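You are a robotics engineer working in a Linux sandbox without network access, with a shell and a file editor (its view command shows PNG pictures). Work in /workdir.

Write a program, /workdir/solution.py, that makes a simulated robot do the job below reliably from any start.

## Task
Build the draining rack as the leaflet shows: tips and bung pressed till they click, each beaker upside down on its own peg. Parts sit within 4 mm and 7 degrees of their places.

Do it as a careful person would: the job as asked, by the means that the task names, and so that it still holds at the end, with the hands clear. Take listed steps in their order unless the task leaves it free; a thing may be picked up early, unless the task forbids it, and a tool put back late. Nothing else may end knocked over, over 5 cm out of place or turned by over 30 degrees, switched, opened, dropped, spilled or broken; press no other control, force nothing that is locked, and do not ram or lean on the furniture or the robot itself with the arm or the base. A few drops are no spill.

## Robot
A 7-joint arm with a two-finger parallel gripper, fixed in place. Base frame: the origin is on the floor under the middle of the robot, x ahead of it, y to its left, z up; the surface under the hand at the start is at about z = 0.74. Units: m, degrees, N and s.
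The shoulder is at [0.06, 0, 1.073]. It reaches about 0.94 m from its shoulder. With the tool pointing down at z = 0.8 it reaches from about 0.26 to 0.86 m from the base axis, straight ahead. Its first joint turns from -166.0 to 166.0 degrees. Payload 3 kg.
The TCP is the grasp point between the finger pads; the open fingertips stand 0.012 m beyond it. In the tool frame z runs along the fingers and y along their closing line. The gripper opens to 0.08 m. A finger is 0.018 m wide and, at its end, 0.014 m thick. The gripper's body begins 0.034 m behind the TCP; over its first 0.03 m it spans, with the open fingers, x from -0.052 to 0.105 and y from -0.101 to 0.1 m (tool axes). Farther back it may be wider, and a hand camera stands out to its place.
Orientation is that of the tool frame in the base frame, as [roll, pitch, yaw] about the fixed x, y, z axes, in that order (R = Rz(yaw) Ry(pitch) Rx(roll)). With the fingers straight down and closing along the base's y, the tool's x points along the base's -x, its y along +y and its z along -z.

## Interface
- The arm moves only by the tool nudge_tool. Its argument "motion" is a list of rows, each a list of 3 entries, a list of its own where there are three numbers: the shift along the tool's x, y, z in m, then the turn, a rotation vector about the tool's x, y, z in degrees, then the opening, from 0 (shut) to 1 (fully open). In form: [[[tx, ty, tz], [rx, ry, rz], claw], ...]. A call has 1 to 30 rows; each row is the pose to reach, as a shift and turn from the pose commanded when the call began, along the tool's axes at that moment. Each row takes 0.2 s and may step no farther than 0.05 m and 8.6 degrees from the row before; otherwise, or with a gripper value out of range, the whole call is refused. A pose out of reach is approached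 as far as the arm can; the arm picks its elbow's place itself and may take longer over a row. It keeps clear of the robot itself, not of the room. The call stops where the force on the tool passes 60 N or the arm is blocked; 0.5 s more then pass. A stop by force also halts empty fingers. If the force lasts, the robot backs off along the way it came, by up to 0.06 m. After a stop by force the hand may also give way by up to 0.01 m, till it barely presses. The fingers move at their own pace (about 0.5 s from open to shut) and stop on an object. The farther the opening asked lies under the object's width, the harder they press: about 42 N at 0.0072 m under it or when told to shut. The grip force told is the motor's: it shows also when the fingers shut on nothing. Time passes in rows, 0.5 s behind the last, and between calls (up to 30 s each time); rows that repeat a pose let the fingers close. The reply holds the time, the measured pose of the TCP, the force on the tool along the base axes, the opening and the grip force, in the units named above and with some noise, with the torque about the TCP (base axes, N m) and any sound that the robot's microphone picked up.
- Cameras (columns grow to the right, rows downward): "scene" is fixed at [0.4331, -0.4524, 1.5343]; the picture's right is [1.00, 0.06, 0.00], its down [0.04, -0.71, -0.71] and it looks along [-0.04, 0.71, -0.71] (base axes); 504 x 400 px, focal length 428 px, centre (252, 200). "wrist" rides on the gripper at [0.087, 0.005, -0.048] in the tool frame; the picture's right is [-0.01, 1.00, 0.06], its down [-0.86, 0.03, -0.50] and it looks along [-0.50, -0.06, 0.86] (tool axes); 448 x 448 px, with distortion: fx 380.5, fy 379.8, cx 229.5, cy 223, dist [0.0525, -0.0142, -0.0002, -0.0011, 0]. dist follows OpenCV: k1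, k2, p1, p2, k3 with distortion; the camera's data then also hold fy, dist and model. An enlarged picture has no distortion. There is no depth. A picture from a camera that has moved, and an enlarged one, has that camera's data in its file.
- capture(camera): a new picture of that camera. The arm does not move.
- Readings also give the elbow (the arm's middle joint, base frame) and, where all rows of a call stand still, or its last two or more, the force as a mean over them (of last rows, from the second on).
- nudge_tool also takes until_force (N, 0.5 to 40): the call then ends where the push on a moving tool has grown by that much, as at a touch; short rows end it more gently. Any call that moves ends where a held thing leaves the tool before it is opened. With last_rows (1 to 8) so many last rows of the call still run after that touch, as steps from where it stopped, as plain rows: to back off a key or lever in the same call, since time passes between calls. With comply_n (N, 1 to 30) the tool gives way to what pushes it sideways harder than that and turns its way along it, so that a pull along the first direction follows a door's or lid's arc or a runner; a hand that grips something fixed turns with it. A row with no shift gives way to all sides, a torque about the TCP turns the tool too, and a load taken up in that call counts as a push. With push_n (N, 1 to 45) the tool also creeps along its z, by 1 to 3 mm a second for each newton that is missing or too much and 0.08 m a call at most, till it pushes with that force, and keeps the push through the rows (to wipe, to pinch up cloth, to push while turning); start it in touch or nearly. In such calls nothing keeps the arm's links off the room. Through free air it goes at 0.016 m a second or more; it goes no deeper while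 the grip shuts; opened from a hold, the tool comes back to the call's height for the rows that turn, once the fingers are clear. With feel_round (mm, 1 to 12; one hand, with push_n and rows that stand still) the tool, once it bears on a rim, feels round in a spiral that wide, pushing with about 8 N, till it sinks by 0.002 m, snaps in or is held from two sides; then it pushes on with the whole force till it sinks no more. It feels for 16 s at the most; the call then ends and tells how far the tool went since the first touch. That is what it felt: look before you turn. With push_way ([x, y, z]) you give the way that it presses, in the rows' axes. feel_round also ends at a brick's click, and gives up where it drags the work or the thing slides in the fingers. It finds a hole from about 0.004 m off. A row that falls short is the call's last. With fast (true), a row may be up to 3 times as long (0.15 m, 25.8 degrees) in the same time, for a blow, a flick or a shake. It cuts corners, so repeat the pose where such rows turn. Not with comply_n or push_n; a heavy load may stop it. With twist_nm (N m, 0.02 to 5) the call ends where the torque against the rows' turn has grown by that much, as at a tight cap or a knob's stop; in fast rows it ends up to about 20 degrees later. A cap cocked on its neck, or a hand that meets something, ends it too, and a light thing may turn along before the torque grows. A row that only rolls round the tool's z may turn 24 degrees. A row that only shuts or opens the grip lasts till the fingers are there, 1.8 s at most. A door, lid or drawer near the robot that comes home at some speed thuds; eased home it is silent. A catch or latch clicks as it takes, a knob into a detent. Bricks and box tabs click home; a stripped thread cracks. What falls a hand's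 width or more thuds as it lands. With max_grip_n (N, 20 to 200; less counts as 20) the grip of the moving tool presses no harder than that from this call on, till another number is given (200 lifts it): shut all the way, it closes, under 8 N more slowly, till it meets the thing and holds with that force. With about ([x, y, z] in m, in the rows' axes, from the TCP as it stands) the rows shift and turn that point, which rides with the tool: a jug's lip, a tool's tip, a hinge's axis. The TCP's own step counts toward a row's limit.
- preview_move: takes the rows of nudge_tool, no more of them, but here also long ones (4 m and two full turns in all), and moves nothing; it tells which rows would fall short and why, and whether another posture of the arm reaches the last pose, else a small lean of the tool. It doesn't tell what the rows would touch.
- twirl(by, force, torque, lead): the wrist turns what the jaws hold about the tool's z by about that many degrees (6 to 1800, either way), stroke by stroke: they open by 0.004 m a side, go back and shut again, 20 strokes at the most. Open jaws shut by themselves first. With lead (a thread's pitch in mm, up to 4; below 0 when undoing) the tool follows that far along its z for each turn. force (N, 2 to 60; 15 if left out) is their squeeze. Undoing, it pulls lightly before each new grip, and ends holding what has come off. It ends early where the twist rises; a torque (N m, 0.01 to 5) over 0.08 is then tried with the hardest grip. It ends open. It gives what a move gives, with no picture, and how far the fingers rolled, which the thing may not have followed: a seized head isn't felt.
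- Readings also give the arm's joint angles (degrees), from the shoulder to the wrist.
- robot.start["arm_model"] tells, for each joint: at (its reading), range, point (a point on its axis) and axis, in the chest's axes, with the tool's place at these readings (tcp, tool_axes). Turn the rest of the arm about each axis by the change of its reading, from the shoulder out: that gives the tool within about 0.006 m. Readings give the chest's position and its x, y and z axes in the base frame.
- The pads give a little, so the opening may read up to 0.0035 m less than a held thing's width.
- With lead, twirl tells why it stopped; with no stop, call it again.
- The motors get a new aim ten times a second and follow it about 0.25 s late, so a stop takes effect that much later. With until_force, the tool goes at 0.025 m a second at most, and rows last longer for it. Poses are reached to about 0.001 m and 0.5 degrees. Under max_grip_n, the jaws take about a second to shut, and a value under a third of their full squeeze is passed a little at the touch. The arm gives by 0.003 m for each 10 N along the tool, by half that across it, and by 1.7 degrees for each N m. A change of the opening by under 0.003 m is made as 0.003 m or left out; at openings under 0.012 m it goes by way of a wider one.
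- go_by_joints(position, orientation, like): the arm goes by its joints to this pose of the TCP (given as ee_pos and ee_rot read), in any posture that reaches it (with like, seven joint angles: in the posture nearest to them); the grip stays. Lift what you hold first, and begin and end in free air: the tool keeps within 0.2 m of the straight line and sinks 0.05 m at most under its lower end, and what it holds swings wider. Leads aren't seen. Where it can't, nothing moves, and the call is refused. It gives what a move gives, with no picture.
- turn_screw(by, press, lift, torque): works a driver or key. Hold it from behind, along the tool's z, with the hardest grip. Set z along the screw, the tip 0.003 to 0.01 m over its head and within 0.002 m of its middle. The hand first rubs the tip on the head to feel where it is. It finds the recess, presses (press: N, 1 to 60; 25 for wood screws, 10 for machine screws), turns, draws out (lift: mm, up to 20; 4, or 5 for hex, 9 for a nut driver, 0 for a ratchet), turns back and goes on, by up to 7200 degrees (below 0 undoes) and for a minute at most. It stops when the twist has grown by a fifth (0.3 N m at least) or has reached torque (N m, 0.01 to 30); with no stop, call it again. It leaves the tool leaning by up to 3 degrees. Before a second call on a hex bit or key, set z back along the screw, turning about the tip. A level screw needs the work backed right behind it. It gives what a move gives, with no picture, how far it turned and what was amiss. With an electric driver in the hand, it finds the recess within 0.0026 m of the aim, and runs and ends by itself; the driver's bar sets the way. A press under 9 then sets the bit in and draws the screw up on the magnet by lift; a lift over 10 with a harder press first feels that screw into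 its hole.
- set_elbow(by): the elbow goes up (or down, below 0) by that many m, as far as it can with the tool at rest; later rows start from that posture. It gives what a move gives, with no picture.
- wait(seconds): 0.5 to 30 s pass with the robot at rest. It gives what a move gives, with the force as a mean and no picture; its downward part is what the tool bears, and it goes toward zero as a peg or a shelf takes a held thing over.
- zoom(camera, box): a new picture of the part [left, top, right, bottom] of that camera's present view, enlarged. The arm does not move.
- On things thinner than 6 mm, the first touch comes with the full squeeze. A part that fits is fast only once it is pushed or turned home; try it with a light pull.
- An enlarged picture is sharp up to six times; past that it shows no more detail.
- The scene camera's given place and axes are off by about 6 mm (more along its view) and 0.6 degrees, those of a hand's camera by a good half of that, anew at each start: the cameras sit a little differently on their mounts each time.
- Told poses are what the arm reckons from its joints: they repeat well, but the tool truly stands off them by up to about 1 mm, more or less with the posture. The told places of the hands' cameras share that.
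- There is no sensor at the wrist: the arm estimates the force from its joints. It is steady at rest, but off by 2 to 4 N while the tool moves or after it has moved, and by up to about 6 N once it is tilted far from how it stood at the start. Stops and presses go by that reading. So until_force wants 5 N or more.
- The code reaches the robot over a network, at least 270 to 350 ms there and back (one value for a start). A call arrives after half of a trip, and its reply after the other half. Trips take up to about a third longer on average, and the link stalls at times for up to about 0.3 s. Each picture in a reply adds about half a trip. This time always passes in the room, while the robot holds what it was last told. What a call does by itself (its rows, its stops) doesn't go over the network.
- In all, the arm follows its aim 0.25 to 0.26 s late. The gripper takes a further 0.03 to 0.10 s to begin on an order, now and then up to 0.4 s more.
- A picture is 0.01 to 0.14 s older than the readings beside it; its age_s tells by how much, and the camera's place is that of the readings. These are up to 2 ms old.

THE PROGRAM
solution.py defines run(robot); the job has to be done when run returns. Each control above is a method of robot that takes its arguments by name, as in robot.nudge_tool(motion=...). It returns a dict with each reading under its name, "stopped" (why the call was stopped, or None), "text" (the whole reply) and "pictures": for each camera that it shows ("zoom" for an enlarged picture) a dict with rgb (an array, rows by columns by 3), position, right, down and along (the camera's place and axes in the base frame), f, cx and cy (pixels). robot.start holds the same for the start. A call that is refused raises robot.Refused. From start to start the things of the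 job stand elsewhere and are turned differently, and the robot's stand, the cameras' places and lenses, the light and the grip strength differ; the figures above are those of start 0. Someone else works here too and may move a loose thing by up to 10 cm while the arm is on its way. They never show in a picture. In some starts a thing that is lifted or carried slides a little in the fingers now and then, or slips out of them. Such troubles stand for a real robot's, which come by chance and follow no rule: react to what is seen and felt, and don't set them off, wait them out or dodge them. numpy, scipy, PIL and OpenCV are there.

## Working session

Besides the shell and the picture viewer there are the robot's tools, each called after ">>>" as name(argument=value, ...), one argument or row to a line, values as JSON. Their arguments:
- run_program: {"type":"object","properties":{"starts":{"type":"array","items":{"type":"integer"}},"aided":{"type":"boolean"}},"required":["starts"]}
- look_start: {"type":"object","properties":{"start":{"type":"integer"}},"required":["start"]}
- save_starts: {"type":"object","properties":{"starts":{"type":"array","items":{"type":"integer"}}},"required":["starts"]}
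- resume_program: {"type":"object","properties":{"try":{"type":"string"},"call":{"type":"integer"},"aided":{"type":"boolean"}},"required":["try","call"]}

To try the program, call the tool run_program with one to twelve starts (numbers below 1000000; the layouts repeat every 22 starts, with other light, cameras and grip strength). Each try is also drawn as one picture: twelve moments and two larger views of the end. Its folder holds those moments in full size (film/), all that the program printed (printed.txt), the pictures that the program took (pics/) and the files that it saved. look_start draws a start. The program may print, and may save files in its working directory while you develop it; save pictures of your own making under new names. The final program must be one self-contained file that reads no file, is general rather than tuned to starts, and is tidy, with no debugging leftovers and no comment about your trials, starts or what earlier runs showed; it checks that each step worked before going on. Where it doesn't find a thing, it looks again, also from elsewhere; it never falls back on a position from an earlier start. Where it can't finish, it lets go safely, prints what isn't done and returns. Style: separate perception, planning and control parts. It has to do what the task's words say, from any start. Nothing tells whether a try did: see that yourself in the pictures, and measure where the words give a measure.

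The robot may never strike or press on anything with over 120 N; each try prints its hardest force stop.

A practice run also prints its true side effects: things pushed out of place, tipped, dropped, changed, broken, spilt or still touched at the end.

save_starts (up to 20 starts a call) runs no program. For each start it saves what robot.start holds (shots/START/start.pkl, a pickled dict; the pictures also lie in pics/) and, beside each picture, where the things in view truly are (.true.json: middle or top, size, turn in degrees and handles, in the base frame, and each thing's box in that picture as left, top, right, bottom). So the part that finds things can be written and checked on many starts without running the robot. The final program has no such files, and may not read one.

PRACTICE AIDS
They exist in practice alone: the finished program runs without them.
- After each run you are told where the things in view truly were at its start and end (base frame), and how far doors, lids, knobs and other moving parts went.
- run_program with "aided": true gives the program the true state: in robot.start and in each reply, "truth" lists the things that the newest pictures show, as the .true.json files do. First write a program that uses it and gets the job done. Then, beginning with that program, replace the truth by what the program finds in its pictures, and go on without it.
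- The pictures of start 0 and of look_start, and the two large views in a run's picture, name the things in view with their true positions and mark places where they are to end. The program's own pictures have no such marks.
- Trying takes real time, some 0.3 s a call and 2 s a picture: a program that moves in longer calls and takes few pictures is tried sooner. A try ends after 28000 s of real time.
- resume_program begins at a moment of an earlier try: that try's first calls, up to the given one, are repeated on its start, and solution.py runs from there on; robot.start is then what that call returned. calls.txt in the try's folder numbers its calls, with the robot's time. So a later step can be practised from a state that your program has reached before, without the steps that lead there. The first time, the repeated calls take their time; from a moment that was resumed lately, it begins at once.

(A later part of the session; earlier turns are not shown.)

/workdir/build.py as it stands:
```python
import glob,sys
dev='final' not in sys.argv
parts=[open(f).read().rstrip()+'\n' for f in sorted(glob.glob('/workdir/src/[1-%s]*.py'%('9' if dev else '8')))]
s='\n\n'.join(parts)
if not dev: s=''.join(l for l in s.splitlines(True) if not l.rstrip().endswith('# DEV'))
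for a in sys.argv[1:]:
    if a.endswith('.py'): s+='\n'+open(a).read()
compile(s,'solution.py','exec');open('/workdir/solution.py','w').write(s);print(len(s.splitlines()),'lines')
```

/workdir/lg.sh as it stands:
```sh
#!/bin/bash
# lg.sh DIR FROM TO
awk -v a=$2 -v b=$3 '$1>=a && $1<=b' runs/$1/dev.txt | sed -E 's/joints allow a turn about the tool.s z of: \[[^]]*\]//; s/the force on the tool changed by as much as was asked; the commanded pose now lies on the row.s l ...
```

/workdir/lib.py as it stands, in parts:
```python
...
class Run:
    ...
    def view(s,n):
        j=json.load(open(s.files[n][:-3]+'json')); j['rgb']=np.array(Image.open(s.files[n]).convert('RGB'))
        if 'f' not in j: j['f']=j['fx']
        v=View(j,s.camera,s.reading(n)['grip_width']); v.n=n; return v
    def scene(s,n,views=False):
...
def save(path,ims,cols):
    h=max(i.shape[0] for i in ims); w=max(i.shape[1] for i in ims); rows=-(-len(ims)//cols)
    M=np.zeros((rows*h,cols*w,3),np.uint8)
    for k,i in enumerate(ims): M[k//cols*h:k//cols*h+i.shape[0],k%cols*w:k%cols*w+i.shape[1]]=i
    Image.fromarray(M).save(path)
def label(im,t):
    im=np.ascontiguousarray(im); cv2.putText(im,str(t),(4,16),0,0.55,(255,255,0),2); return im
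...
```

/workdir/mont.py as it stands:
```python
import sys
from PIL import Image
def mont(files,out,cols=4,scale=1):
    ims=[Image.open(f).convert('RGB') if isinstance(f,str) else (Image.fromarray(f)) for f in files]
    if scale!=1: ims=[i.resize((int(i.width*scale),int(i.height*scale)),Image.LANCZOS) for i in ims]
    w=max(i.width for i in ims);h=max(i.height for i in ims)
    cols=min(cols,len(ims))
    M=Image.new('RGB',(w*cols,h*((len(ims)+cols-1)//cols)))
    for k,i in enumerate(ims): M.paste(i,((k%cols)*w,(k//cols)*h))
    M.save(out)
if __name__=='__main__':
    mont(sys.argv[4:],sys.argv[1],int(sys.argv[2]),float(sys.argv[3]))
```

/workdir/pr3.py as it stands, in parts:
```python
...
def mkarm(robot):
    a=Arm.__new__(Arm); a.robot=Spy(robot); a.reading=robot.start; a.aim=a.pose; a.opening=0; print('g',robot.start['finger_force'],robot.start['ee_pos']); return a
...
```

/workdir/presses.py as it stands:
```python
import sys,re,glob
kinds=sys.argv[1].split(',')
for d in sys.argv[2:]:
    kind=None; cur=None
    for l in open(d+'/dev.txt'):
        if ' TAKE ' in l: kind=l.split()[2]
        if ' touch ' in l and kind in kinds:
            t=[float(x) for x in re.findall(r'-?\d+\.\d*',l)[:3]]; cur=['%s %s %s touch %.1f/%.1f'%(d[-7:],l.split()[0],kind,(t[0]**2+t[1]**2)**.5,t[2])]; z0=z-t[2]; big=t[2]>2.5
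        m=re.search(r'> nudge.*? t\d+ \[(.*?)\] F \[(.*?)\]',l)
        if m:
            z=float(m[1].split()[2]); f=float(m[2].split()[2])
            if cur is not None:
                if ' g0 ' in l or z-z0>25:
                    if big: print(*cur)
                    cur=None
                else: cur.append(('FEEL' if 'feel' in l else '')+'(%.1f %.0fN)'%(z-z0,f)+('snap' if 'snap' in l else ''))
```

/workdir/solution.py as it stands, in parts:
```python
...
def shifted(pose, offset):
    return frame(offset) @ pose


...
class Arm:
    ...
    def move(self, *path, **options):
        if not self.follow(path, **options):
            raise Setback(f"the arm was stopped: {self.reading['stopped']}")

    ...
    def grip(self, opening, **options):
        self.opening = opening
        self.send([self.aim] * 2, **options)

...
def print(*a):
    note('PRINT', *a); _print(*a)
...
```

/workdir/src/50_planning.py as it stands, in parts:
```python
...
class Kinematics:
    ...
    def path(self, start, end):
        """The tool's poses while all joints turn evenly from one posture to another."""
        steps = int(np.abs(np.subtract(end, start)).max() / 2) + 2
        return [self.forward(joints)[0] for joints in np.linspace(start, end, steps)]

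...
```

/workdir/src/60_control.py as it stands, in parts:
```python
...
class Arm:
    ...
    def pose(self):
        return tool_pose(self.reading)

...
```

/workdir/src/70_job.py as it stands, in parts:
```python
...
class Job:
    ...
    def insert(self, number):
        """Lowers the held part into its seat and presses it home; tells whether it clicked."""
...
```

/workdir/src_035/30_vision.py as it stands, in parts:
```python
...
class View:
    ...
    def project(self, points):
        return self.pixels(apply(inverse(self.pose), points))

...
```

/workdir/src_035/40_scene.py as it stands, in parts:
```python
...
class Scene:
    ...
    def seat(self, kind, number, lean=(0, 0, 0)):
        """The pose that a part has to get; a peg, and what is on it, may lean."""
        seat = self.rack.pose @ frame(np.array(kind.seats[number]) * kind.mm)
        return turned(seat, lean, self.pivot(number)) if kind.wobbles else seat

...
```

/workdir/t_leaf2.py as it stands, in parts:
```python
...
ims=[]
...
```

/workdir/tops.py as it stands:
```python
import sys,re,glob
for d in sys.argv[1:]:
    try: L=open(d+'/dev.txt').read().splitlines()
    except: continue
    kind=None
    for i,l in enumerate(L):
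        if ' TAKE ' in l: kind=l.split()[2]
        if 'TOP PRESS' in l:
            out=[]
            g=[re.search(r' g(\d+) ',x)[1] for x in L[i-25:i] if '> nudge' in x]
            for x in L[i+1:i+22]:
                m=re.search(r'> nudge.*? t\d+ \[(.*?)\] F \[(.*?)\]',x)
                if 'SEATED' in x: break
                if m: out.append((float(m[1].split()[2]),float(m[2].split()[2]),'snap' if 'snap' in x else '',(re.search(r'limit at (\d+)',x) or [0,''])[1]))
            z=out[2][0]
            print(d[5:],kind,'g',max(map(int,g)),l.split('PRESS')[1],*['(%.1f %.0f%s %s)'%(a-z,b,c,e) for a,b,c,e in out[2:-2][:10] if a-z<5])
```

>>> run_program(
  starts=[43,45,55,52,29,25],
  aided=true,
)

```text
start 43: the program ran to its end; ended at 270 s after 115 calls; force stops 1, the hardest at 60 N; side effects: none; picture: runs/038_start43/film.png
truly, at the start (base frame, m): rack base middle [0.425, 0.37, 0.754], turned -58.0 degrees; plate hoop middle [0.558, 0.211, 0.786], turned -47.0 degrees; plate hoop middle [0.59, 0.176, 0.786], turned -47.0 degrees; plate hoop middle [0.623, 0.141, 0.786], turned -47.0 degrees; cup peg middle [0.625, 0.257, 0.791], turned -47.0 degrees; blue beaker middle [0.304, 0.671, 0.775], turned 148.0 degrees; cup peg middle [0.677, 0.195, 0.79], turned -90.0 degrees; yellow beaker middle [0.246, 0.616, 0.775], turned 49.0 degrees; cup peg middle [0.7, 0.154, 0.79], turned -39.0 degrees; green beaker middle [0.21, 0.698, 0.775], turned 83.0 degrees; cup peg middle [0.74, 0.132, 0.791], turned -47.0 degrees; red beaker middle [0.352, 0.623, 0.775], turned -43.0 degrees; chopstick pot middle [0.278, 0.733, 0.781], turned -122.0 degrees; pot insert middle [0.676, 0.083, 0.791], turned -47.0 degrees; sponge dish middle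 [0.5, 0.118, 0.754], turned 120.0 degrees; dish grate middle [0.621, 0.038, 0.76], turned 47.0 degrees
truly, at the end (base frame, m): rack base middle [0.425, 0.37, 0.754], turned -58.0 degrees; plate hoop middle [0.558, 0.211, 0.786], turned -47.0 degrees; plate hoop middle [0.59, 0.176, 0.786], turned -47.0 degrees; plate hoop middle [0.623, 0.141, 0.786], turned -47.0 degrees; cup peg middle [0.625, 0.257, 0.791], turned -47.0 degrees; blue beaker middle [0.304, 0.671, 0.775], turned 148.0 degrees; cup peg middle [0.677, 0.195, 0.79], turned -90.0 degrees; yellow beaker middle [0.246, 0.616, 0.775], turned 49.0 degrees; cup peg middle [0.7, 0.154, 0.79], turned -39.0 degrees; green beaker middle [0.21, 0.698, 0.775], turned 83.0 degrees; cup peg middle [0.74, 0.132, 0.791], turned -47.0 degrees; red beaker middle [0.352, 0.623, 0.775], turned -43.0 degrees; chopstick pot middle [0.278, 0.733, 0.781], turned -122.0 degrees; pot insert middle [0.676, 0.083, 0.791], turned -47.0 degrees; sponge dish middle [0.429, 0.285, 0.765], turned 122.0 degrees; dish grate middle [0.621, 0.038, 0.76], turned 47.0 degrees

Stopping: enough
Not done: rest
real 561 s, cpu 145 s, 115 calls

start 45: the program ran to its end; ended at 280 s after 120 calls; force stops 0; side effects: none; picture: runs/038_start45/film.png
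truly, at the start (base frame, m): rack base middle [0.467, 0.45, 0.753], turned -49.0 degrees; plate hoop middle [0.569, 0.239, 0.786], turned -39.0 degrees; plate hoop middle [0.606, 0.209, 0.786], turned -39.0 degrees; plate hoop middle [0.643, 0.178, 0.786], turned -39.0 degrees; cup peg middle [0.647, 0.284, 0.789], turned -6.0 degrees; red beaker middle [0.278, 0.721, 0.774], turned -18.0 degrees; cup peg middle [0.674, 0.258, 0.79], turned -39.0 degrees; yellow beaker middle [0.379, 0.766, 0.774], turned 4.0 degrees; cup peg middle [0.718, 0.222, 0.79], turned -39.0 degrees; blue beaker middle [0.359, 0.689, 0.774], turned 26.0 degrees; cup peg middle [0.748, 0.17, 0.789], turned 28.0 degrees; green beaker middle [0.224, 0.782, 0.774], turned 81.0 degrees; chopstick pot middle [0.243, 0.849, 0.78], turned -84.0 degrees; pot insert middle [0.68, 0.143, 0.791], turned -64.0 degrees; sponge dish middle [0.543, 0.143, 0.753], turned -129.0 degrees; dish grate middle [0.625, 0.07, 0.759], turned -153.0 degrees
truly, at the end (base frame, m): rack base middle [0.467, 0.45, 0.753], turned -49.0 degrees; plate hoop middle [0.569, 0.239, 0.786], turned -39.0 degrees; plate hoop middle [0.606, 0.209, 0.786], turned -39.0 degrees; plate hoop middle [0.643, 0.178, 0.786], turned -39.0 degrees; cup peg middle [0.647, 0.284, 0.789], turned -6.0 degrees; red beaker middle [0.267, 0.44, 0.77], turned -29.0 degrees; cup peg middle [0.674, 0.258, 0.79], turned -39.0 degrees; yellow beaker middle [0.379, 0.766, 0.774], turned 4.0 degrees; cup peg middle [0.718, 0.222, 0.79], turned -39.0 degrees; blue beaker middle [0.359, 0.689, 0.774], turned 26.0 degrees; cup peg middle [0.748, 0.17, 0.789], turned 28.0 degrees; green beaker middle [0.224, 0.782, 0.774], turned 81.0 degrees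; chopstick pot middle [0.243, 0.849, 0.78], turned -84.0 degrees; pot insert middle [0.68, 0.143, 0.791], turned -64.0 degrees; sponge dish middle [0.485, 0.365, 0.765], turned 131.0 degrees; dish grate middle [0.625, 0.07, 0.759], turned -153.0 degrees

Stopping: enough
Not done: rest
real 586 s, cpu 157 s, 120 calls

start 55: the program ran to its end; ended at 248 s after 102 calls; force stops 0; side effects: none; picture: runs/038_start55/film.png
truly, at the start (base frame, m): rack base middle [0.323, 0.466, 0.753], turned 53.0 degrees; plate hoop middle [0.582, 0.41, 0.785], turned -34.0 degrees; plate hoop middle [0.621, 0.384, 0.785], turned -34.0 degrees; plate hoop middle [0.66, 0.358, 0.785], turned -34.0 degrees; cup peg middle [0.614, 0.463, 0.788], turned 120.0 degrees; yellow beaker middle [0.11, 0.67, 0.774], turned 54.0 degrees; cup peg middle [0.67, 0.454, 0.788], turned 114.0 degrees; green beaker middle [0.135, 0.756, 0.774], turned -124.0 degrees; cup peg middle [0.728, 0.407, 0.789], turned -34.0 degrees; blue beaker middle [0.197, 0.736, 0.774], turned 106.0 degrees; cup peg middle [0.749, 0.38, 0.788], turned 67.0 degrees; red beaker middle [0.064, 0.789, 0.774], turned 158.0 degrees; chopstick pot middle [0.016, 0.709, 0.779], turned -76.0 degrees; pot insert middle [0.725, 0.331, 0.79], turned 159.0 degrees; sponge dish middle [0.552, 0.315, 0.753], turned -106.0 degrees; dish grate middle [0.648, 0.248, 0.759], turned -169.0 degrees
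truly, at the end (base frame, m): rack base middle [0.325, 0.467, 0.753], turned 53.0 degrees; plate hoop middle [0.582, 0.41, 0.785], turned -34.0 degrees; plate hoop middle [0.621, 0.384, 0.785], turned -34.0 degrees; plate hoop middle [0.66, 0.358, 0.785], turned -34.0 degrees; cup peg middle [0.614, 0.463, 0.788], turned 120.0 degrees; yellow beaker middle [0.11, 0.67, 0.774], turned 54.0 degrees; cup peg middle [0.67, 0.454, 0.788], turned 114.0 degrees; green beaker middle [0.135, 0.756, 0.774], turned -124.0 degrees; cup peg middle [0.728, 0.407, 0.789], turned -34.0 degrees; blue beaker middle [0.197, 0.736, 0.774], turned 106.0 degrees; cup peg middle [0.749, 0.38, 0.788], turned 67.0 degrees; red beaker middle [0.064, 0.789, 0.774], turned 158.0 degrees; chopstick pot middle [0.016, 0.709, 0.779], turned -76.0 degrees; pot insert middle [0.725, 0.331, 0.79], turned 159.0 degrees; sponge dish middle [0.403, 0.501, 0.764], turned -127.0 degrees; dish grate middle [0.648, 0.248, 0.759], turned -169.0 degrees

Stopping: enough
Not done: rest
real 539 s, cpu 137 s, 101 calls

start 52: the program ran to its end; ended at 267 s after 112 calls; force stops 0; side effects: none; picture: runs/038_start52/film.png
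truly, at the start (base frame, m): rack base middle [0.558, 0.265, 0.747], turned -88.0 degrees; plate hoop middle [0.606, 0.036, 0.778], turned -99.0 degrees; plate hoop middle [0.599, -0.011, 0.778], turned -99.0 degrees; plate hoop middle [0.591, -0.057, 0.778], turned -99.0 degrees; cup peg middle [0.683, 0.011, 0.783], turned -99.0 degrees; red beaker middle [0.546, 0.507, 0.768], turned 64.0 degrees; cup peg middle [0.689, -0.026, 0.782], turned -145.0 degrees; blue beaker middle [0.546, 0.596, 0.768], turned -163.0 degrees; cup peg middle [0.666, -0.101, 0.783], turned -99.0 degrees; green beaker middle [0.532, 0.671, 0.768], turned -130.0 degrees; cup peg middle [0.657, -0.157, 0.783], turned -99.0 degrees; yellow beaker middle [0.46, 0.532, 0.768], turned 170.0 degrees; chopstick pot middle [0.429, 0.667, 0.773], turned 177.0 degrees; pot insert middle [0.615, -0.163, 0.787], turned -2.0 degrees; sponge dish middle [0.483, -0.022, 0.747], turned -110.0 degrees; dish grate middle [0.492, -0.125, 0.752], turned 41.0 degrees
truly, at the end (base frame, m): rack base middle [0.558, 0.265, 0.747], turned -88.0 degrees; plate hoop middle [0.606, 0.036, 0.778], turned -99.0 degrees; plate hoop middle [0.599, -0.011, 0.778], turned -99.0 degrees; plate hoop middle [0.591, -0.057, 0.778], turned -99.0 degrees; cup peg middle [0.683, 0.011, 0.783], turned -99.0 degrees; red beaker middle [0.546, 0.507, 0.768], turned 64.0 degrees; cup peg middle [0.689, -0.026, 0.782], turned -145.0 degrees; blue beaker middle [0.546, 0.596, 0.768], turned -163.0 degrees; cup peg middle [0.666, -0.101, 0.783], turned -99.0 degrees; green beaker middle [0.532, 0.671, 0.768], turned -130.0 degrees; cup peg middle [0.657, -0.157, 0.783], turned -99.0 degrees; yellow beaker middle [0.46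, 0.532, 0.768], turned 170.0 degrees; chopstick pot middle [0.429, 0.667, 0.773], turned 177.0 degrees; pot insert middle [0.615, -0.163, 0.787], turned -2.0 degrees; sponge dish middle [0.52, 0.191, 0.758], turned 92.0 degrees; dish grate middle [0.492, -0.125, 0.752], turned 41.0 degrees

Stopping: enough
Not done: rest
real 547 s, cpu 141 s, 112 calls

start 29: the program ran to its end; ended at 267 s after 112 calls; force stops 0; side effects: none; picture: runs/038_start29/film.png
truly, at the start (base frame, m): rack base middle [0.464, 0.18, 0.764], turned -92.0 degrees; plate hoop middle [0.517, -0.041, 0.797], turned -83.0 degrees; plate hoop middle [0.522, -0.089, 0.797], turned -83.0 degrees; plate hoop middle [0.528, -0.136, 0.797], turned -83.0 degrees; cup peg middle [0.598, -0.043, 0.801], turned -83.0 degrees; yellow beaker middle [0.548, 0.549, 0.786], turned 117.0 degrees; cup peg middle [0.605, -0.1, 0.801], turned -83.0 degrees; red beaker middle [0.456, 0.616, 0.786], turned 74.0 degrees; cup peg middle [0.601, -0.132, 0.8], turned -99.0 degrees; green beaker middle [0.582, 0.465, 0.786], turned 10.0 degrees; cup peg middle [0.621, -0.195, 0.8], turned 2.0 degrees; blue beaker middle [0.657, 0.583, 0.782], turned -147.0 degrees; chopstick pot middle [0.283, 0.588, 0.787], turned -147.0 degrees; pot insert middle [0.565, -0.209, 0.802], turned -68.0 degrees; sponge dish middle [0.43, -0.117, 0.764], turned 170.0 degrees; dish grate middle [0.429, -0.224, 0.77], turned -70.0 degrees
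truly, at the end (base frame, m): rack base middle [0.464, 0.18, 0.764], turned -92.0 degrees; plate hoop middle [0.517, -0.041, 0.797], turned -83.0 degrees; plate hoop middle [0.522, -0.089, 0.797], turned -83.0 degrees; plate hoop middle [0.528, -0.136, 0.797], turned -83.0 degrees; cup peg middle [0.598, -0.043, 0.801], turned -83.0 degrees; yellow beaker middle [0.548, 0.549, 0.786], turned 117.0 degrees; cup peg middle [0.605, -0.1, 0.801], turned -83.0 degrees; red beaker middle [0.456, 0.616, 0.786], turned 74.0 degrees; cup peg middle [0.601, -0.132, 0.8], turned -99.0 degrees; green beaker middle [0.582, 0.465, 0.786], turned 10.0 degrees; cup peg middle [0.621, -0.195, 0.8], turned 2.0 degrees; blue beaker middle [0.657, 0.583, 0.782], turned -147.0 degrees; chopstick pot middle [0.283, 0.588, 0.787], turned -147.0 degrees; pot insert middle [0.565, -0.209, 0.802], turned -68.0 degrees; sponge dish middle [0.42, 0.107, 0.776], turned -92.0 degrees; dish grate middle [0.429, -0.224, 0.77], turned -70.0 degrees

Stopping: enough
Not done: rest
real 542 s, cpu 137 s, 112 calls

start 25: the program ran to its end; ended at 1269 s after 524 calls; force stops 0; side effects: none; picture: runs/038_start25/film.png
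truly, at the start (base frame, m): rack base middle [0.538, -0.036, 0.763], turned -100.0 degrees; plate hoop middle [0.504, -0.267, 0.794], turned -84.0 degrees; plate hoop middle [0.51, -0.314, 0.794], turned -84.0 degrees; plate hoop middle [0.515, -0.36, 0.794], turned -84.0 degrees; cup peg middle [0.58, -0.287, 0.798], turned 59.0 degrees; red beaker middle [0.704, 0.411, 0.784], turned -130.0 degrees; cup peg middle [0.568, -0.334, 0.798], turned 110.0 degrees; yellow beaker middle [0.62, 0.381, 0.784], turned 131.0 degrees; cup peg middle [0.614, -0.367, 0.798], turned 98.0 degrees; blue beaker middle [0.799, 0.314, 0.779], turned -57.0 degrees; cup peg middle [0.627, -0.425, 0.798], turned -16.0 degrees; green beaker middle [0.586, 0.295, 0.784], turned -120.0 degrees; chopstick pot middle [0.527, 0.238, 0.789], turned -76.0 degrees; pot insert middle [0.55, -0.45, 0.8], turned 110.0 degrees; sponge dish middle [0.429, -0.296, 0.763], turned -85.0 degrees; dish grate middle [0.42, -0.461, 0.768], turned 9.0 degrees
truly, at the end (base frame, m): rack base middle [0.538, -0.036, 0.763], turned -100.0 degrees; plate hoop middle [0.504, -0.267, 0.794], turned -84.0 degrees; plate hoop middle [0.51, -0.313, 0.794], turned -84.0 degrees; plate hoop middle [0.515, -0.36, 0.794], turned -84.0 degrees; cup peg middle [0.58, -0.287, 0.798], turned 59.0 degrees; red beaker middle [0.704, 0.411, 0.784], turned -130.0 degrees; cup peg middle [0.568, -0.334, 0.798], turned 110.0 degrees; yellow beaker middle [0.62, 0.381, 0.784], turned 131.0 degrees; cup peg middle [0.614, -0.367, 0.798], turned 98.0 degrees; blue beaker middle [0.799, 0.314, 0.779], turned -57.0 degrees; cup peg middle [0.627, -0.425, 0.798], turned -16.0 degrees; green beaker middle [0.586, 0.295, 0.784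], turned -120.0 degrees; chopstick pot middle [0.527, 0.238, 0.789], turned -76.0 degrees; pot insert middle [0.55, -0.45, 0.8], turned 110.0 degrees; sponge dish middle [0.485, -0.1, 0.774], turned -100.0 degrees; dish grate middle [0.42, -0.461, 0.768], turned 9.0 degrees
Setback at the bung: the arm was stopped: stopped in row 14: the held thing left the tool; the commanded pose is now the measured one
Setback at the bung: the bung is no longer where it was
Setback at the bung: the bung is no longer where it was
Setback at the bung: the bung doesn't sit right
Setback at the bung: a bung is nowhere to be seen
Setback at the bung: a bung is nowhere to be seen
Setback at the bung: a bung is nowhere to be seen
Stopping: the bung can't be fitted
Not done: x, x, x, x, x, x, x, x, x, x, x, x, x, x, x, x, x, x, x, x
real 1909 s, cpu 809 s, 524 calls
```

```bash
cd /workdir && python3 tops.py runs/038*; python3 presses.py bung runs/038* | cut -c1-220
```

```text
038_start25 bung g 28  [2.6 1.1 3.1] False (0.0 1 ) (-0.4 14 ) (-0.5 25 ) (-0.9 35 ) (-1.3 45 ) (-1.3 52 ) (-0.6 3 )
038_start29 bung g 37  [0.1 0.7 0.3] False (0.0 2 ) (-0.3 19 ) (-1.7 36snap ) (-1.4 3 )
038_start43 bung g 38  [0.4 3.3 2.1] False (0.0 1 ) (-0.1 15 ) (-1.4 28 ) (-3.6 -2snap 60) (-4.4 1 )
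038_start52 bung g 38  [0.3 0.7 0.2] False (0.0 -0 ) (-0.2 15 ) (-0.7 28 ) (-1.5 34snap ) (-1.1 2 )
start25 162 bung touch 0.3/7.1 (5.6 16N) (2.9 27N) (3.3 5N)
start25 248 bung touch 0.2/6.3 (4.6 16N) (2.5 26N) (3.3 6N)
start25 367 bung touch 0.2/6.4 (4.9 17N) (2.4 27N) (2.4 6N)
start43 90 bung touch 0.7/6.4 (5.4 13N) (5.3 28N) (1.7 30N) (1.9 3N)
start45 107 bung touch 1.1/6.1 (4.8 12N) (2.6 22N) (-1.2 23N)snap (-1.1 3N)
start55 86 bung touch 0.9/5.9 (4.8 12N) (3.0 20N) (2.6 25N) (2.0 33N) (-1.6 32N)snap (-1.5 4N)
```

```bash
cd /workdir && awk '/TAKE bung/{f=1} f' runs/038_start25/dev.txt | grep "TAKE\|PRINT\|found\|SEATED\|pressed\|TOP\|thud\|update\|down\|touch\|unconf" | cut -c1-150 | head -n 70
```

```text
 73 TAKE bung [723.6 266.7 762.9] Seat tilt 2>0 cost 1.9 pitch 0 w 20 real 488
 77 update bung True 2 [-0.9 -0.4 -0.1] [-0.3  1.6 -0.3] q 0.88 z 4.2 tilt 0.7
 80 update bung True 3 [-0.2  0.1  0.2] [ 0.3  0.4 -0.2] q 0.77 z 4.5 tilt 0.3
 84 PRINT Setback at the bung: the arm was stopped: stopped in row 14: the held thing left the tool; the commanded pose is now the measured one
 94 found bung [648.5 -11.9 757.6] score 0.65>0.65 tilt 91
 94 TAKE bung [648.5 -11.9 757.6] Seat tilt 91>90 cost 6.4 pitch 90 w 22 real 690
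100 update bung True 3 [-0.3 -0.   0.3] [ 1.9 -2.2  2.6] q 0.63 z -0.5 tilt 93.4
104 update bung True 4 [-0.1  0.2  0.2] [-1.  -1.2  0.5] q 0.57 z -0.3 tilt 93.1
110 down [ 0.3 -0.2 -1.7] [-0.2  0.   0.2]
121 found bung [ 441.4 -625.7  757.9] score 0.65>0.65 tilt 91
121 TAKE bung [ 441.4 -625.7  757.9] Spot tilt 91>3 cost 9.7 pitch 76 w 20 real 772
127 update bung True 3 [ 0.2  0.7 -0.2] [-0.4  0.3  1.1] q 0.73 z 0.2 tilt 91.0
130 update bung True 4 [-0.1  0.   0. ] [0.  0.6 0.2] q 0.75 z 0.5 tilt 90.4
137 down [ 0.6 -0.2 -0.2] [0.1 0.1 0.1]
148 found bung [621.  382.5 827. ] score 0.62>0.62 tilt 1
148 TAKE bung [621.  382.5 827. ] Seat tilt 1>0 cost 1.2 pitch 0 w 20 real 834
152 update bung True 2 [-0.3 -0.2 -0.3] [-0.8  0.5 -0.5] q 0.83 z 68.2 tilt 0.4
155 update bung True 3 [-0.1 -0.   0.1] [-0.3  0.1  0.1] q 0.77 z 68.2 tilt 0.7
162 touch [0.3 0.1 7.1] [ 0.2 -0.1 -0.2]
165 pressed [ 0.5 -0.4  3.3] [ 0.2 -0.1 -0.2] False
172 unconfirmed bung [ 476.8 -157.8  782. ] q 0.18 s 1.95
172 update bung False 2 [0. 0. 0.] [0. 0. 0.] q 0.79 z 20.4 tilt 0.3
172 unconfirmed bung [ 478.1 -159.   779.7] q 0.19 s 1.00
172 PRINT Setback at the bung: the bung is no longer where it was
181 found bung [ 458.9 -151.4  773.2] score 0.38>0.38 tilt 97
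181 TAKE bung [ 458.9 -151.4  773.2] Seat tilt 97>90 cost 15.3 pitch 90 w 22 real 1048
187 update bung True 3 [-0.1 -0.1  0.3] [ 0.4  0.2 -0.6] q 0.47 z 15.1 tilt 96.7
191 update bung True 4 [-0.2 -0.3  0.1] [ 0.2 -0.1 -1.3] q 0.45 z 15.2 tilt 96.7
197 down [ 0.3 -0.3 -1.4] [-0.2  0.2 -0. ]
207 found bung [ 442.3 -627.6  757.6] score 0.63>0.64 tilt 92
207 TAKE bung [ 442.3 -627.6  757.6] Spot tilt 92>3 cost 9.8 pitch 76 w 20 real 1131
213 update bung True 3 [-0.   0.4 -0. ] [-0.8  1.3 -0.5] q 0.70 z 0.4 tilt 90.9
216 update bung True 4 [-0.   0.1  0. ] [-0.1  0.4 -0. ] q 0.73 z 0.5 tilt 90.5
223 down [ 1.3 -0.6  0.6] [ 0.1 -0.2 -0.1]
234 found bung [621.6 381.2 826.7] score 0.65>0.65 tilt 0
234 TAKE bung [621.6 381.2 826.7] Seat tilt 0>0 cost 1.2 pitch 0 w 20 real 1194
238 update bung True 2 [-0.3 -0.1  0. ] [-0.5 -0.  -0.6] q 0.80 z 68.2 tilt 0.5
241 update bung True 3 [ 0.1 -0.1  0.2] [-0.1 -0.  -0.5] q 0.79 z 68.3 tilt 0.6
248 touch [-0.2 -0.   6.3] [-0.3  0.2  0. ]
251 pressed [ 0.3 -0.1  3.3] [ 0.2 -0.   0.1] False
258 unconfirmed bung [ 475.3 -157.8  779.7] q 0.19 s 2.00
258 update bung False 2 [0. 0. 0.] [0. 0. 0.] q 0.88 z 20.5 tilt 0.2
258 unconfirmed bung [ 476.1 -158.1  779.2] q 0.20 s 0.99
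258 PRINT Setback at the bung: the bung is no longer where it was
297 found bung [418.   -2.3 757.3] score 0.69>0.69 tilt 91
301 found bung [418.   -2.3 757.3] score 0.71>0.71 tilt 91
301 TAKE bung [418.   -2.3 757.3] Seat tilt 91>90 cost 7.6 pitch 90 w 22 real 1469
307 update bung True 3 [ 0.2  0.1 -0.1] [-1.  -0.1 -0.6] q 0.65 z 0.1 tilt 89.7
310 update bung True 4 [-0.   0.1  0.1] [ 0.2 -0.2  0.1] q 0.63 z 0.2 tilt 89.8
316 down [ 0.2 -0.3 -1.7] [-0.1  0.  -0. ]
327 found bung [ 418.8 -638.1  757.5] score 0.64>0.63 tilt 92
327 TAKE bung [ 418.8 -638.1  757.5] Spot tilt 92>3 cost 9.8 pitch 76 w 20 real 1541
333 update bung True 3 [0.2 0.7 0. ] [-0.5  0.8  0.6] q 0.72 z 0.2 tilt 91.0
336 update bung True 4 [-0.1  0.1  0. ] [-0.   0.8 -0.1] q 0.67 z 0.6 tilt 90.2
343 down [ 0.4 -0.1 -0.1] [ 0.2 -0.  -0.2]
353 found bung [620.8 382.6 826.7] score 0.64>0.64 tilt 0
353 TAKE bung [620.8 382.6 826.7] Seat tilt 0>0 cost 1.2 pitch 0 w 20 real 1598
357 update bung True 2 [-0.4 -0.1  0. ] [-0.5  0.5 -0.3] q 0.77 z 68.2 tilt 0.6
360 update bung True 3 [-0.  -0.   0.2] [0.1 0.  0.1] q 0.76 z 68.4 tilt 0.6
367 touch [-0.  -0.2  6.4] [ 0.1 -0.1  0. ]
370 pressed [ 0.3 -0.2  2.4] [ 0.2 -0.1  0.1] False
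377 update bung True 2 [ 2.2 -1.2 -1.5] [-3.1 -1.1 -0.1] q 0.43 z 17.7 tilt 3.1
377 TOP PRESS [2.6 1.1 3.1] False
391 update bung True 2 [-1.4  0.1 -3.1] [-0.6  0.6 -0.3] q 0.39 z 18.4 tilt 3.5
391 SEATED bung 0 True q 0.39 [1.6 2.  3.5] tilt 3.5
391 PRINT Setback at the bung: the bung doesn't sit right
460 PRINT Setback at the bung: a bung is nowhere to be seen
491 PRINT Setback at the bung: a bung is nowhere to be seen
522 PRINT Setback at the bung: a bung is nowhere to be seen
522 PRINT Stopping: the bung can't be fitted
```

```bash
cd /workdir && ./lg.sh 038_start25 156 172 | cut -c1-170; ./lg.sh 038_start25 248 255 | cut -c1-170; ./lg.sh 038_start25 367 391 | cut -c1-150; cat show.py
```

```text
156 > nudge 2 {'max_grip_n': 200} t419 [621. 382. 839.2] F [-0.6 0. -0.1] w18.5 g28 j3 -6
157 > nudge 5 t421 [620.7 381.9 869.1] F [-1.2 0.6 -1.5] w18.5 g28 j3 -6
158 hand bung 0 w 18.5 r 0.84 | [0.2 0.4 0.1] [-0. 0.1 -0. ] q 0.81 | [0.1 0.4 0.1] [-0. 0.1 -0. ] q 0.81 | [0.4 0.4 0. ] [-0.1 0.2 -0. ] q 0.81
159 > nudge 25 t428 [473.9 -160.8 808.6] F [-0.3 1.7 0.7] w18.5 g28 j3 -44
160 hand bung 0 w 18.5 r 0.84 | [0.9 0.1 0.5] [0. 0.1 -0. ] q 0.79 | [0.1 0. 1.2] [0. 0. -0.] q 0.89 | [0. 0. 1.2] [0. 0.1 -0. ] q 0.87
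160 rack [0.6 0.7 0.3] [0. 0. 0.1] q 0.72 s 0.14
161 > nudge 1 t430 [475. -161.2 805.6] F [0.5 1. 1.4] w18.5 g28 j3 -43
162 > nudge 7 {'until_force': 7} t432 [474.7 -160.7 795.7] F [0.9 -0.3 2.7] w18.5 g28 j3 -40 stopped in row 5: TOUCH
162 touch [0.3 0.1 7.1] [0.2 -0.1 -0.2]
163 > nudge 3 t433 [475.5 -160.6 794.2] F [-1.1 1.8 15.8] w18.5 g28 j3 -40
164 > nudge 3 t434 [474.8 -161.1 791.5] F [-2.7 1.7 26.6] w18.7 g28 j3 -39
165 > nudge 2 t436 [474.9 -161.2 791.9] F [0.4 -0.1 5.1] w18.5 g28 j3 -39
165 pressed [0.5 -0.4 3.3] [0.2 -0.1 -0.2] False
166 > nudge 2 t438 [474.9 -160.9 793.2] F [-0.1 -0.6 0.5] w28.6 g0 j3 -39
167 > nudge 2 t440 [474.7 -161. 793.4] F [-1.2 -1.2 1.3] w44.7 g0 j3 -40
168 > nudge 5 t441 [475. -161.2 837.3] F [-0.9 0.6 -2.7] w44.4 g0 j3 -51
170 > nudge 2 t443 [475. -161.7 867.7] F [-1.4 -0.2 -0.8] w44.4 g0 j3 -61
171 > go_by 0 t446 [409.8 -153.6 939.7] F [1.2 0.1 -1.1] w44.4 g0 j3 0
172 rack [0.2 -0.7 -0.2] [0. 0. 0.1] q 0.67 s 0.71
172 unconfirmed bung [476.8 -157.8 782. ] q 0.18 s 1.95
172 update bung False 2 [0. 0. 0.] [0. 0. 0.] q 0.79 z 20.4 tilt 0.3
172 unconfirmed bung [478.1 -159. 779.7] q 0.19 s 1.00
172 PRINT Setback at the bung: the bung is no longer where it was
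248 > nudge 7 {'until_force': 7} t666 [474.8 -160.8 794.4] F [0.3 -0.3 2.4] w18.5 g28 j3 -43 stopped in row 6: TOUCH
248 touch [-0.2 -0. 6.3] [-0.3 0.2 0. ]
249 > nudge 3 t667 [475.3 -160.9 792.7] F [-3.8 3.1 16.5] w18.5 g28 j3 -43
250 > nudge 3 t669 [475.3 -160.8 790.6] F [-5.3 2.8 26.2] w18.5 g28 j3 -42
251 > nudge 2 t670 [475.3 -160.9 791.4] F [-2.8 1.7 6. ] w18.5 g28 j3 -42
251 pressed [0.3 -0.1 3.3] [0.2 -0. 0.1] False
252 > nudge 2 t672 [475.4 -160.9 792.8] F [-1.3 1.2 -1.6] w28.6 g0 j3 -42
253 > nudge 2 t674 [475.4 -160.8 792.9] F [-1.4 1.2 -1.6] w44.4 g0 j3 -42
254 > nudge 5 t676 [475.2 -161. 837.2] F [-1.2 1.2 -1.5] w44.4 g0 j3 -54
367 > nudge 7 {'until_force': 7} t954 [474.7 -160.9 794.1] F [-2.7 1.6 6. ] w18.5 g28 j3 -42 stopped in row 5: TOUCH
367 touch [-0. -0.2 6.4] [0.1 -0.1 0. ]
368 > nudge 3 t956 [474.6 -161. 792.6] F [-3.9 2.4 17.3] w18.5 g28 j3 -42
369 > nudge 3 t957 [475. -160.9 790.1] F [-4.6 3.3 27.3] w18.5 g28 j3 -41
370 > nudge 2 t959 [475. -160.9 790.1] F [-0.6 3.2 6.5] w18.5 g28 j3 -41
370 pressed [0.3 -0.2 2.4] [0.2 -0.1 0.1] False
371 > nudge 2 t961 [474.7 -160.9 790.6] F [-0.3 1.7 1.8] w28.6 g0 j3 -42
372 > nudge 2 t962 [474.8 -160.8 790.8] F [0.4 3.1 2.4] w44.4 g0 j3 -42
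373 > nudge 6 t964 [475.8 -160.7 838.9] F [0.2 1. -2.9] w44.4 g0 j3 -54
375 > nudge 2 t966 [475.7 -159.8 869.3] F [-0.9 0.6 -2.3] w44.4 g0 j3 -65
376 > go_by 0 t970 [408.5 -153.1 938.7] F [0. 1.9 -1.8] w44.4 g0 j3 0
377 rack [0. -0.5 -0.2] [-0. -0. -0.1] q 0.68 s 0.71
377 update bung True 2 [2.2 -1.2 -1.5] [-3.1 -1.1 -0.1] q 0.43 z 17.7 tilt 3.1
377 TOP PRESS [2.6 1.1 3.1] False
378 > nudge 2 t972 [408.7 -153. 938.7] F [0. 2.1 -2. ] w0.0 g20 j3 0
379 > nudge 6 t974 [477.1 -170.1 817.7] F [-1. -0.5 0.4] w0.0 g21 j3 3
380 > nudge 9 {'until_force': 7} t976 [477.3 -170.2 806.8] F [0.9 -0.1 1.1] w0.0 g21 j3 2 stopped in row 5: TOUCH
381 > nudge 3 t978 [480.3 -170. 806.4] F [1.9 0.6 13.8] w0.0 g21 j3 1
382 > nudge 3 t979 [478.6 -169.4 806.3] F [3.1 1.5 25.2] w0.0 g21 j3 1
383 > nudge 3 t981 [478.5 -172.4 805.9] F [3.8 -3.3 34.9] w0.0 g20 j3 1
384 > nudge 3 t982 [479.8 -167. 805.5] F [3.9 5.2 44.9] w0.0 g21 j3 1
385 > nudge 3 t984 [479.2 -173.3 805.5] F [6.8 -1.8 51.9] w0.0 g20 j3 0
386 > nudge 5 t985 [480. -173.2 806.2] F [-0.4 0.9 2.9] w0.0 g21 j3 1
387 > nudge 5 t987 [479.7 -173.2 845.4] F [-0.7 0.7 -1.2] w0.0 g20 j3 5
388 > nudge 2 t989 [479.8 -173.2 845.3] F [-0.7 0.7 -1.2] w29.9 g0 j3 5
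390 > nudge 13 t993 [473.7 -94.8 940.8] F [-0.7 0.3 -0.6] w29.9 g0 j3 9
391 rack [-0.1 -0.3 -0.3] [0. -0. -0.1] q 0.74 s 0.60
391 update bung True 2 [-1.4 0.1 -3.1] [-0.6 0.6 -0.3] q 0.39 z 18.4 tilt 3.5
391 SEATED bung 0 True q 0.39 [1.6 2. 3.5] tilt 3.5
391 PRINT Setback at the bung: the bung doesn't sit right
from lib import *
r=Run(sys.argv[1]); ns=[int(a) for a in sys.argv[3:]]
ns=[min(r.shots,key=lambda m:abs(m-n)) for n in ns]
save('/tmp/s.png',[label(r.view(n).rgb,n) for n in ns],int(sys.argv[2]))
```

```bash
cd /workdir && cat > /tmp/v.py <<'EOF'
import sys; sys.path.insert(0,'/workdir')
from lib import *
r=Run('038_start25'); ims=[]
sc=r.scene(148); seat=sc.seat(sc.kinds['bung'],0)[:3,3]+Z*0.012
for n,at in [(150,(.621,.3825,.827)),(160,seat+Z*.02),(169,seat),(172,seat),(236,(.621,.3825,.827)),(255,seat),(258,seat),(355,(.621,.3825,.827)),(374,seat),(377,seat),(389,seat),(391,seat),(394,seat),(396,seat),(398,seat)]:
    n=min(r.shots,key=lambda m:abs(m-n)); v=r.view(n); at=np.array(at)
    u,w=v.project(at[None])[0]; d=np.linalg.norm(at-v.pose[:3,3]); h=380*0.04/d
    M=np.array([[150/h,0,150-u*150/h],[0,150/h,150-w*150/h]])
    im=cv2.warpAffine(v.rgb,M,(300,300),flags=cv2.INTER_CUBIC); ims.append(label(np.uint8(255*(im/255.)**0.6),n))
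save('/tmp/s.png',ims,5)
EOF
python3 /tmp/v.py
```

```text
(no output)
```

View /tmp/s.png

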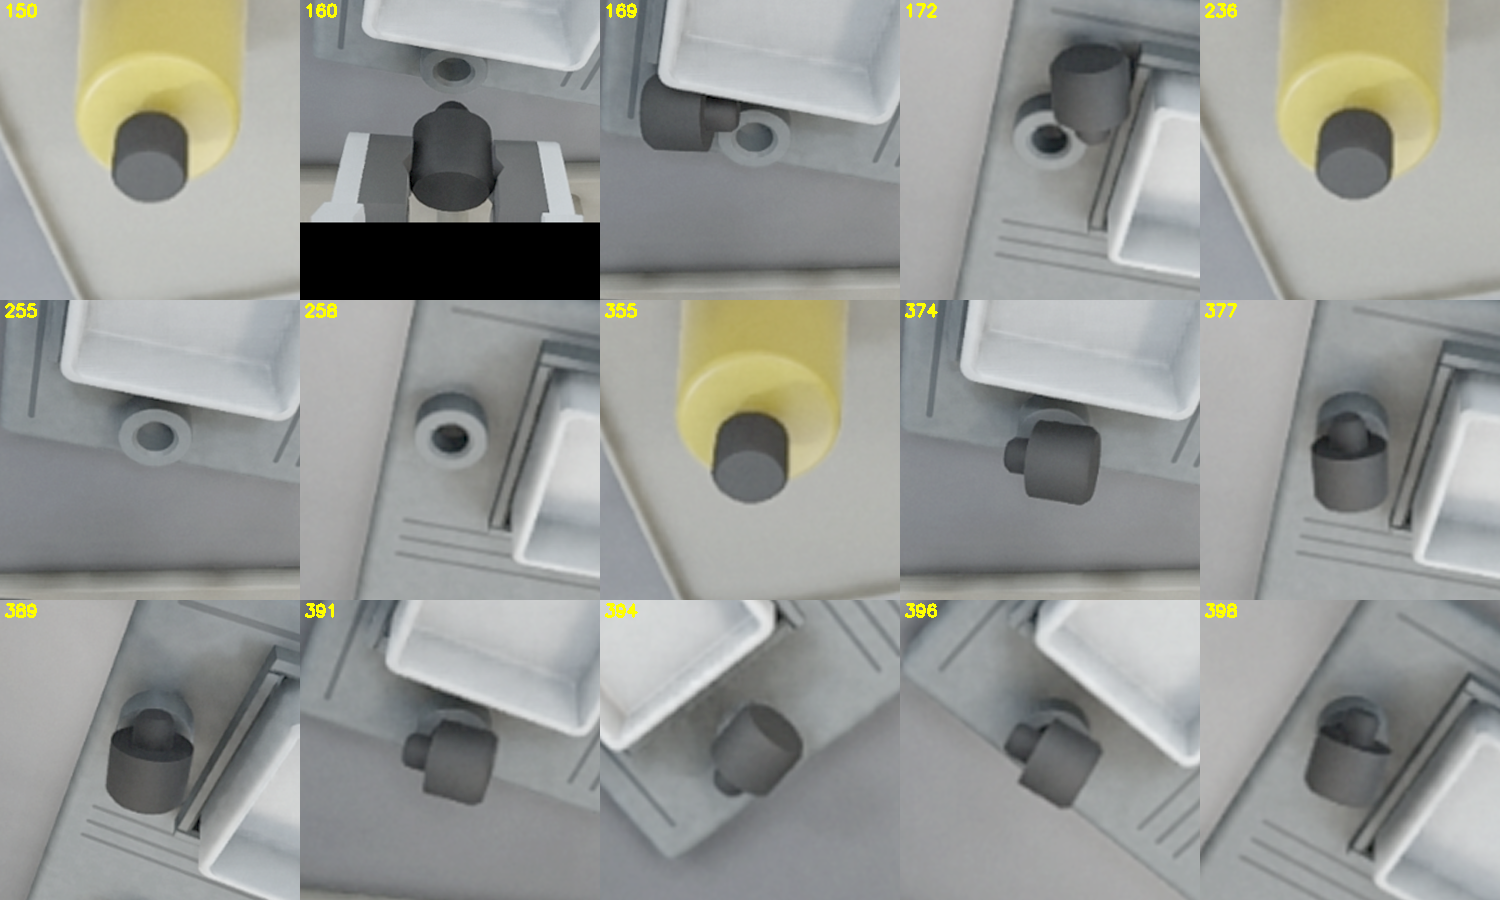

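```bash
cd /workdir && python3 build.py final && cp solution.py final_tmp.py && cat > pr4.py <<'EOF'

def run(robot):
    a=mkarm(robot); ims=[]
    def shot():
        ims.append(robot.zoom(camera='wrist',box=[130,250,330,448])['pictures']['zoom']['rgb'])
    shot()
    a.grip(0.0286); shot()
    a.grip(0.0445); shot()
    a.move(shifted(a.aim,Z*0.015),speed=0.08); shot()
    cv2.imwrite('strip.png',np.uint8(255*(np.hstack([cv2.resize(i,(330,330)) for i in ims])/255.)**0.6)[...,::-1])
EOF
cat final_tmp.py pr3.py pr4.py > solution.py
```

```text
2267 lines
```

>>> resume_program(
  try="038_start25",
  call=165,
)

```text
start 25: the program ran to its end; ended at 443 s after 7 calls; force stops 0; side effects: none; picture: runs/039_start25/film.png
truly, at the start (base frame, m): rack base middle [0.538, -0.036, 0.763], turned -100.0 degrees; plate hoop middle [0.504, -0.267, 0.794], turned -84.0 degrees; plate hoop middle [0.51, -0.314, 0.794], turned -84.0 degrees; plate hoop middle [0.515, -0.36, 0.794], turned -84.0 degrees; cup peg middle [0.58, -0.287, 0.798], turned 59.0 degrees; red beaker middle [0.704, 0.411, 0.784], turned -130.0 degrees; cup peg middle [0.568, -0.334, 0.798], turned 110.0 degrees; yellow beaker middle [0.62, 0.381, 0.784], turned 131.0 degrees; cup peg middle [0.614, -0.367, 0.798], turned 98.0 degrees; blue beaker middle [0.799, 0.314, 0.779], turned -57.0 degrees; cup peg middle [0.627, -0.425, 0.798], turned -16.0 degrees; green beaker middle [0.586, 0.295, 0.784], turned -120.0 degrees; chopstick pot middle [0.527, 0.238, 0.789], turned -76.0 degrees; pot insert middle [0.55, -0.45, 0.8], turned 110.0 degrees; sponge dish middle [0.429, -0.296, 0.763], turned -85.0 degrees; dish grate middle [0.42, -0.461, 0.768], turned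 9.0 degrees
truly, at the end (base frame, m): rack base middle [0.538, -0.036, 0.763], turned -100.0 degrees; plate hoop middle [0.504, -0.267, 0.794], turned -84.0 degrees; red beaker middle [0.704, 0.411, 0.784], turned -130.0 degrees; yellow beaker middle [0.62, 0.381, 0.784], turned 131.0 degrees; cup peg middle [0.614, -0.367, 0.798], turned 98.0 degrees; blue beaker middle [0.799, 0.314, 0.779], turned -57.0 degrees; cup peg middle [0.627, -0.425, 0.798], turned -16.0 degrees; green beaker middle [0.586, 0.295, 0.784], turned -120.0 degrees; chopstick pot middle [0.527, 0.238, 0.789], turned -76.0 degrees; pot insert middle [0.55, -0.45, 0.8], turned 110.0 degrees; sponge dish middle [0.484, -0.101, 0.774], turned -100.0 degrees; peg tip middle [0.675, 0.118, 0.754], turned -86.0 degrees; peg tip middle [0.639, 0.227, 0.758], turned 42.0 degrees; peg tip middle [0.646, 0.26, 0.758], turned -46.0 degrees; peg tip middle [0.461, 0.333, 0.754], turned -10.0 degrees; drain bung middle [0.459, -0.151, 0.774], turned 116.0 degrees
g 27.6 [0.4751, -0.1613, 0.792]
(0.9 -0/1) (1.1 1/3) (13.9 -2/1)
```

View /workdir/runs/039_start25/strip.png

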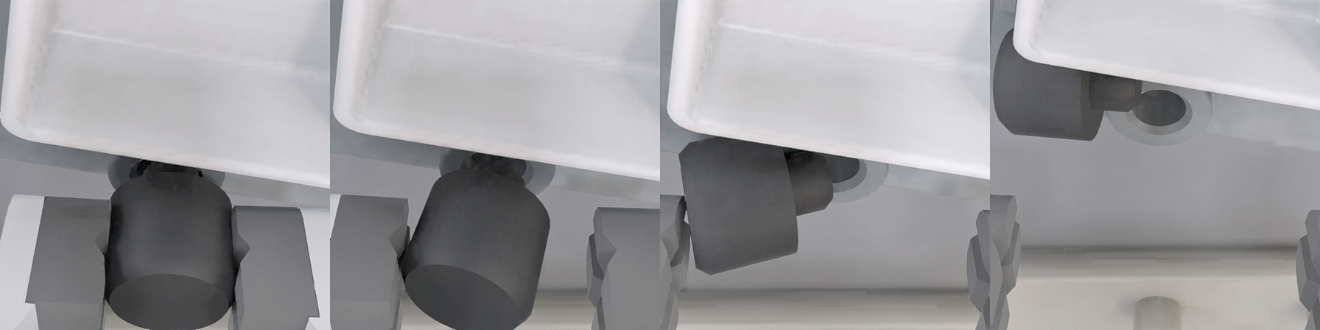

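```bash
cd /workdir && python3 build.py final && cp solution.py final_040.py && awk 'length>120' solution.py | wc -l; grep -n "note(\|DEV\|open(\|pickle\|truth\|traceback" solution.py; python3 -m pyflakes solution.py 2>&1 | head; python3 - <<'EOF'
import ast,re
s=open('/workdir/solution.py').read()
for n in ast.walk(ast.parse(s)):
    if isinstance(n,(ast.FunctionDef,ast.ClassDef)) and len(re.findall(r'\b%s\b'%n.name,s))<2: print('unused',n.name)
EOF
cat verify.py | head -40; cat finals.py
```

```text
2267 lines
0
python3.13: No module named pyflakes
from lib import *
# verify.py runs... : leaflet panel (rectified) beside the last look at the rack (turned like the panel)
ims=[]
for d in sys.argv[1:]:
    r=Run(d); sc=r.scene(9999); vs=[r.view(n) for n in r.states[0]['first_views']]
    g=np.dstack([*np.meshgrid(np.linspace(-.07,.07,300),np.linspace(.087,.003,170)),np.zeros((170,300))])
    P=apply(sc.leaflet.pose,g); v=max(vs,key=lambda v:v.shows(v.project(P)).mean()*np.ptp(v.project(P)[...,1]))
    a=cv2.remap(v.rgb,np.float32(v.project(P)),None,cv2.INTER_CUBIC)
    g=np.dstack([*np.meshgrid(np.linspace(-.2,.2,300),np.linspace(.14,-.14,210)),np.full((210,300),.07)])
    P=apply(sc.rack.pose,g); v=max((r.view(n) for n in r.shots[-3:]),key=lambda v:v.shows(v.project(P)).mean())
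    ims.append(label(np.vstack([a,cv2.remap(v.rgb,np.float32(v.project(P)),None,cv2.INTER_CUBIC)]),d.split('_')[1]))
save('/tmp/s.png',ims,4)
from lib import *
import re
for d in sys.argv[1:]:
    r=Run(d); last={}
    if not r.states: continue
    S=r.states[0]['scale']; T=[]
    for n in r.shots[-3:]:
        t=r.calls[n-1][2].get('truth') or []
        T+= sum(t.values(),[]) if isinstance(t,dict) else t
    mid=lambda t:np.array([v for k,v in t.items() if k in('middle','top','at','position','centre','center')][0])
    b=[t for t in T if t['name']=='rack base']
    txt=open(r.d+'/dev.txt').read()
    print(d[-7:],*[k+' '+' '.join(re.findall(r'SEATED %s \d True.*tilt (\S+)'%k,txt)) for k in('peg','tip','beaker')],sep=' | ',end='  ')
    if not b: print(); continue
    rack=r.states[-1]['rack']; seen=set()
    for t in T:
        if ('beaker' in t['name']) and tuple(mid(t)) not in seen:
            seen.add(tuple(mid(t))); p=rack[:3,:3].T@(mid(t)-mid(b[0]))*1000
            k=np.argmin([abs(p[0]-x*S) for x,_ in PEG_SOCKETS]); print('%d:%.1f'%(k,gap(p,np.array(PEG_SOCKETS[k])*S)),end=' ')
    print()
print(T[:1])
```

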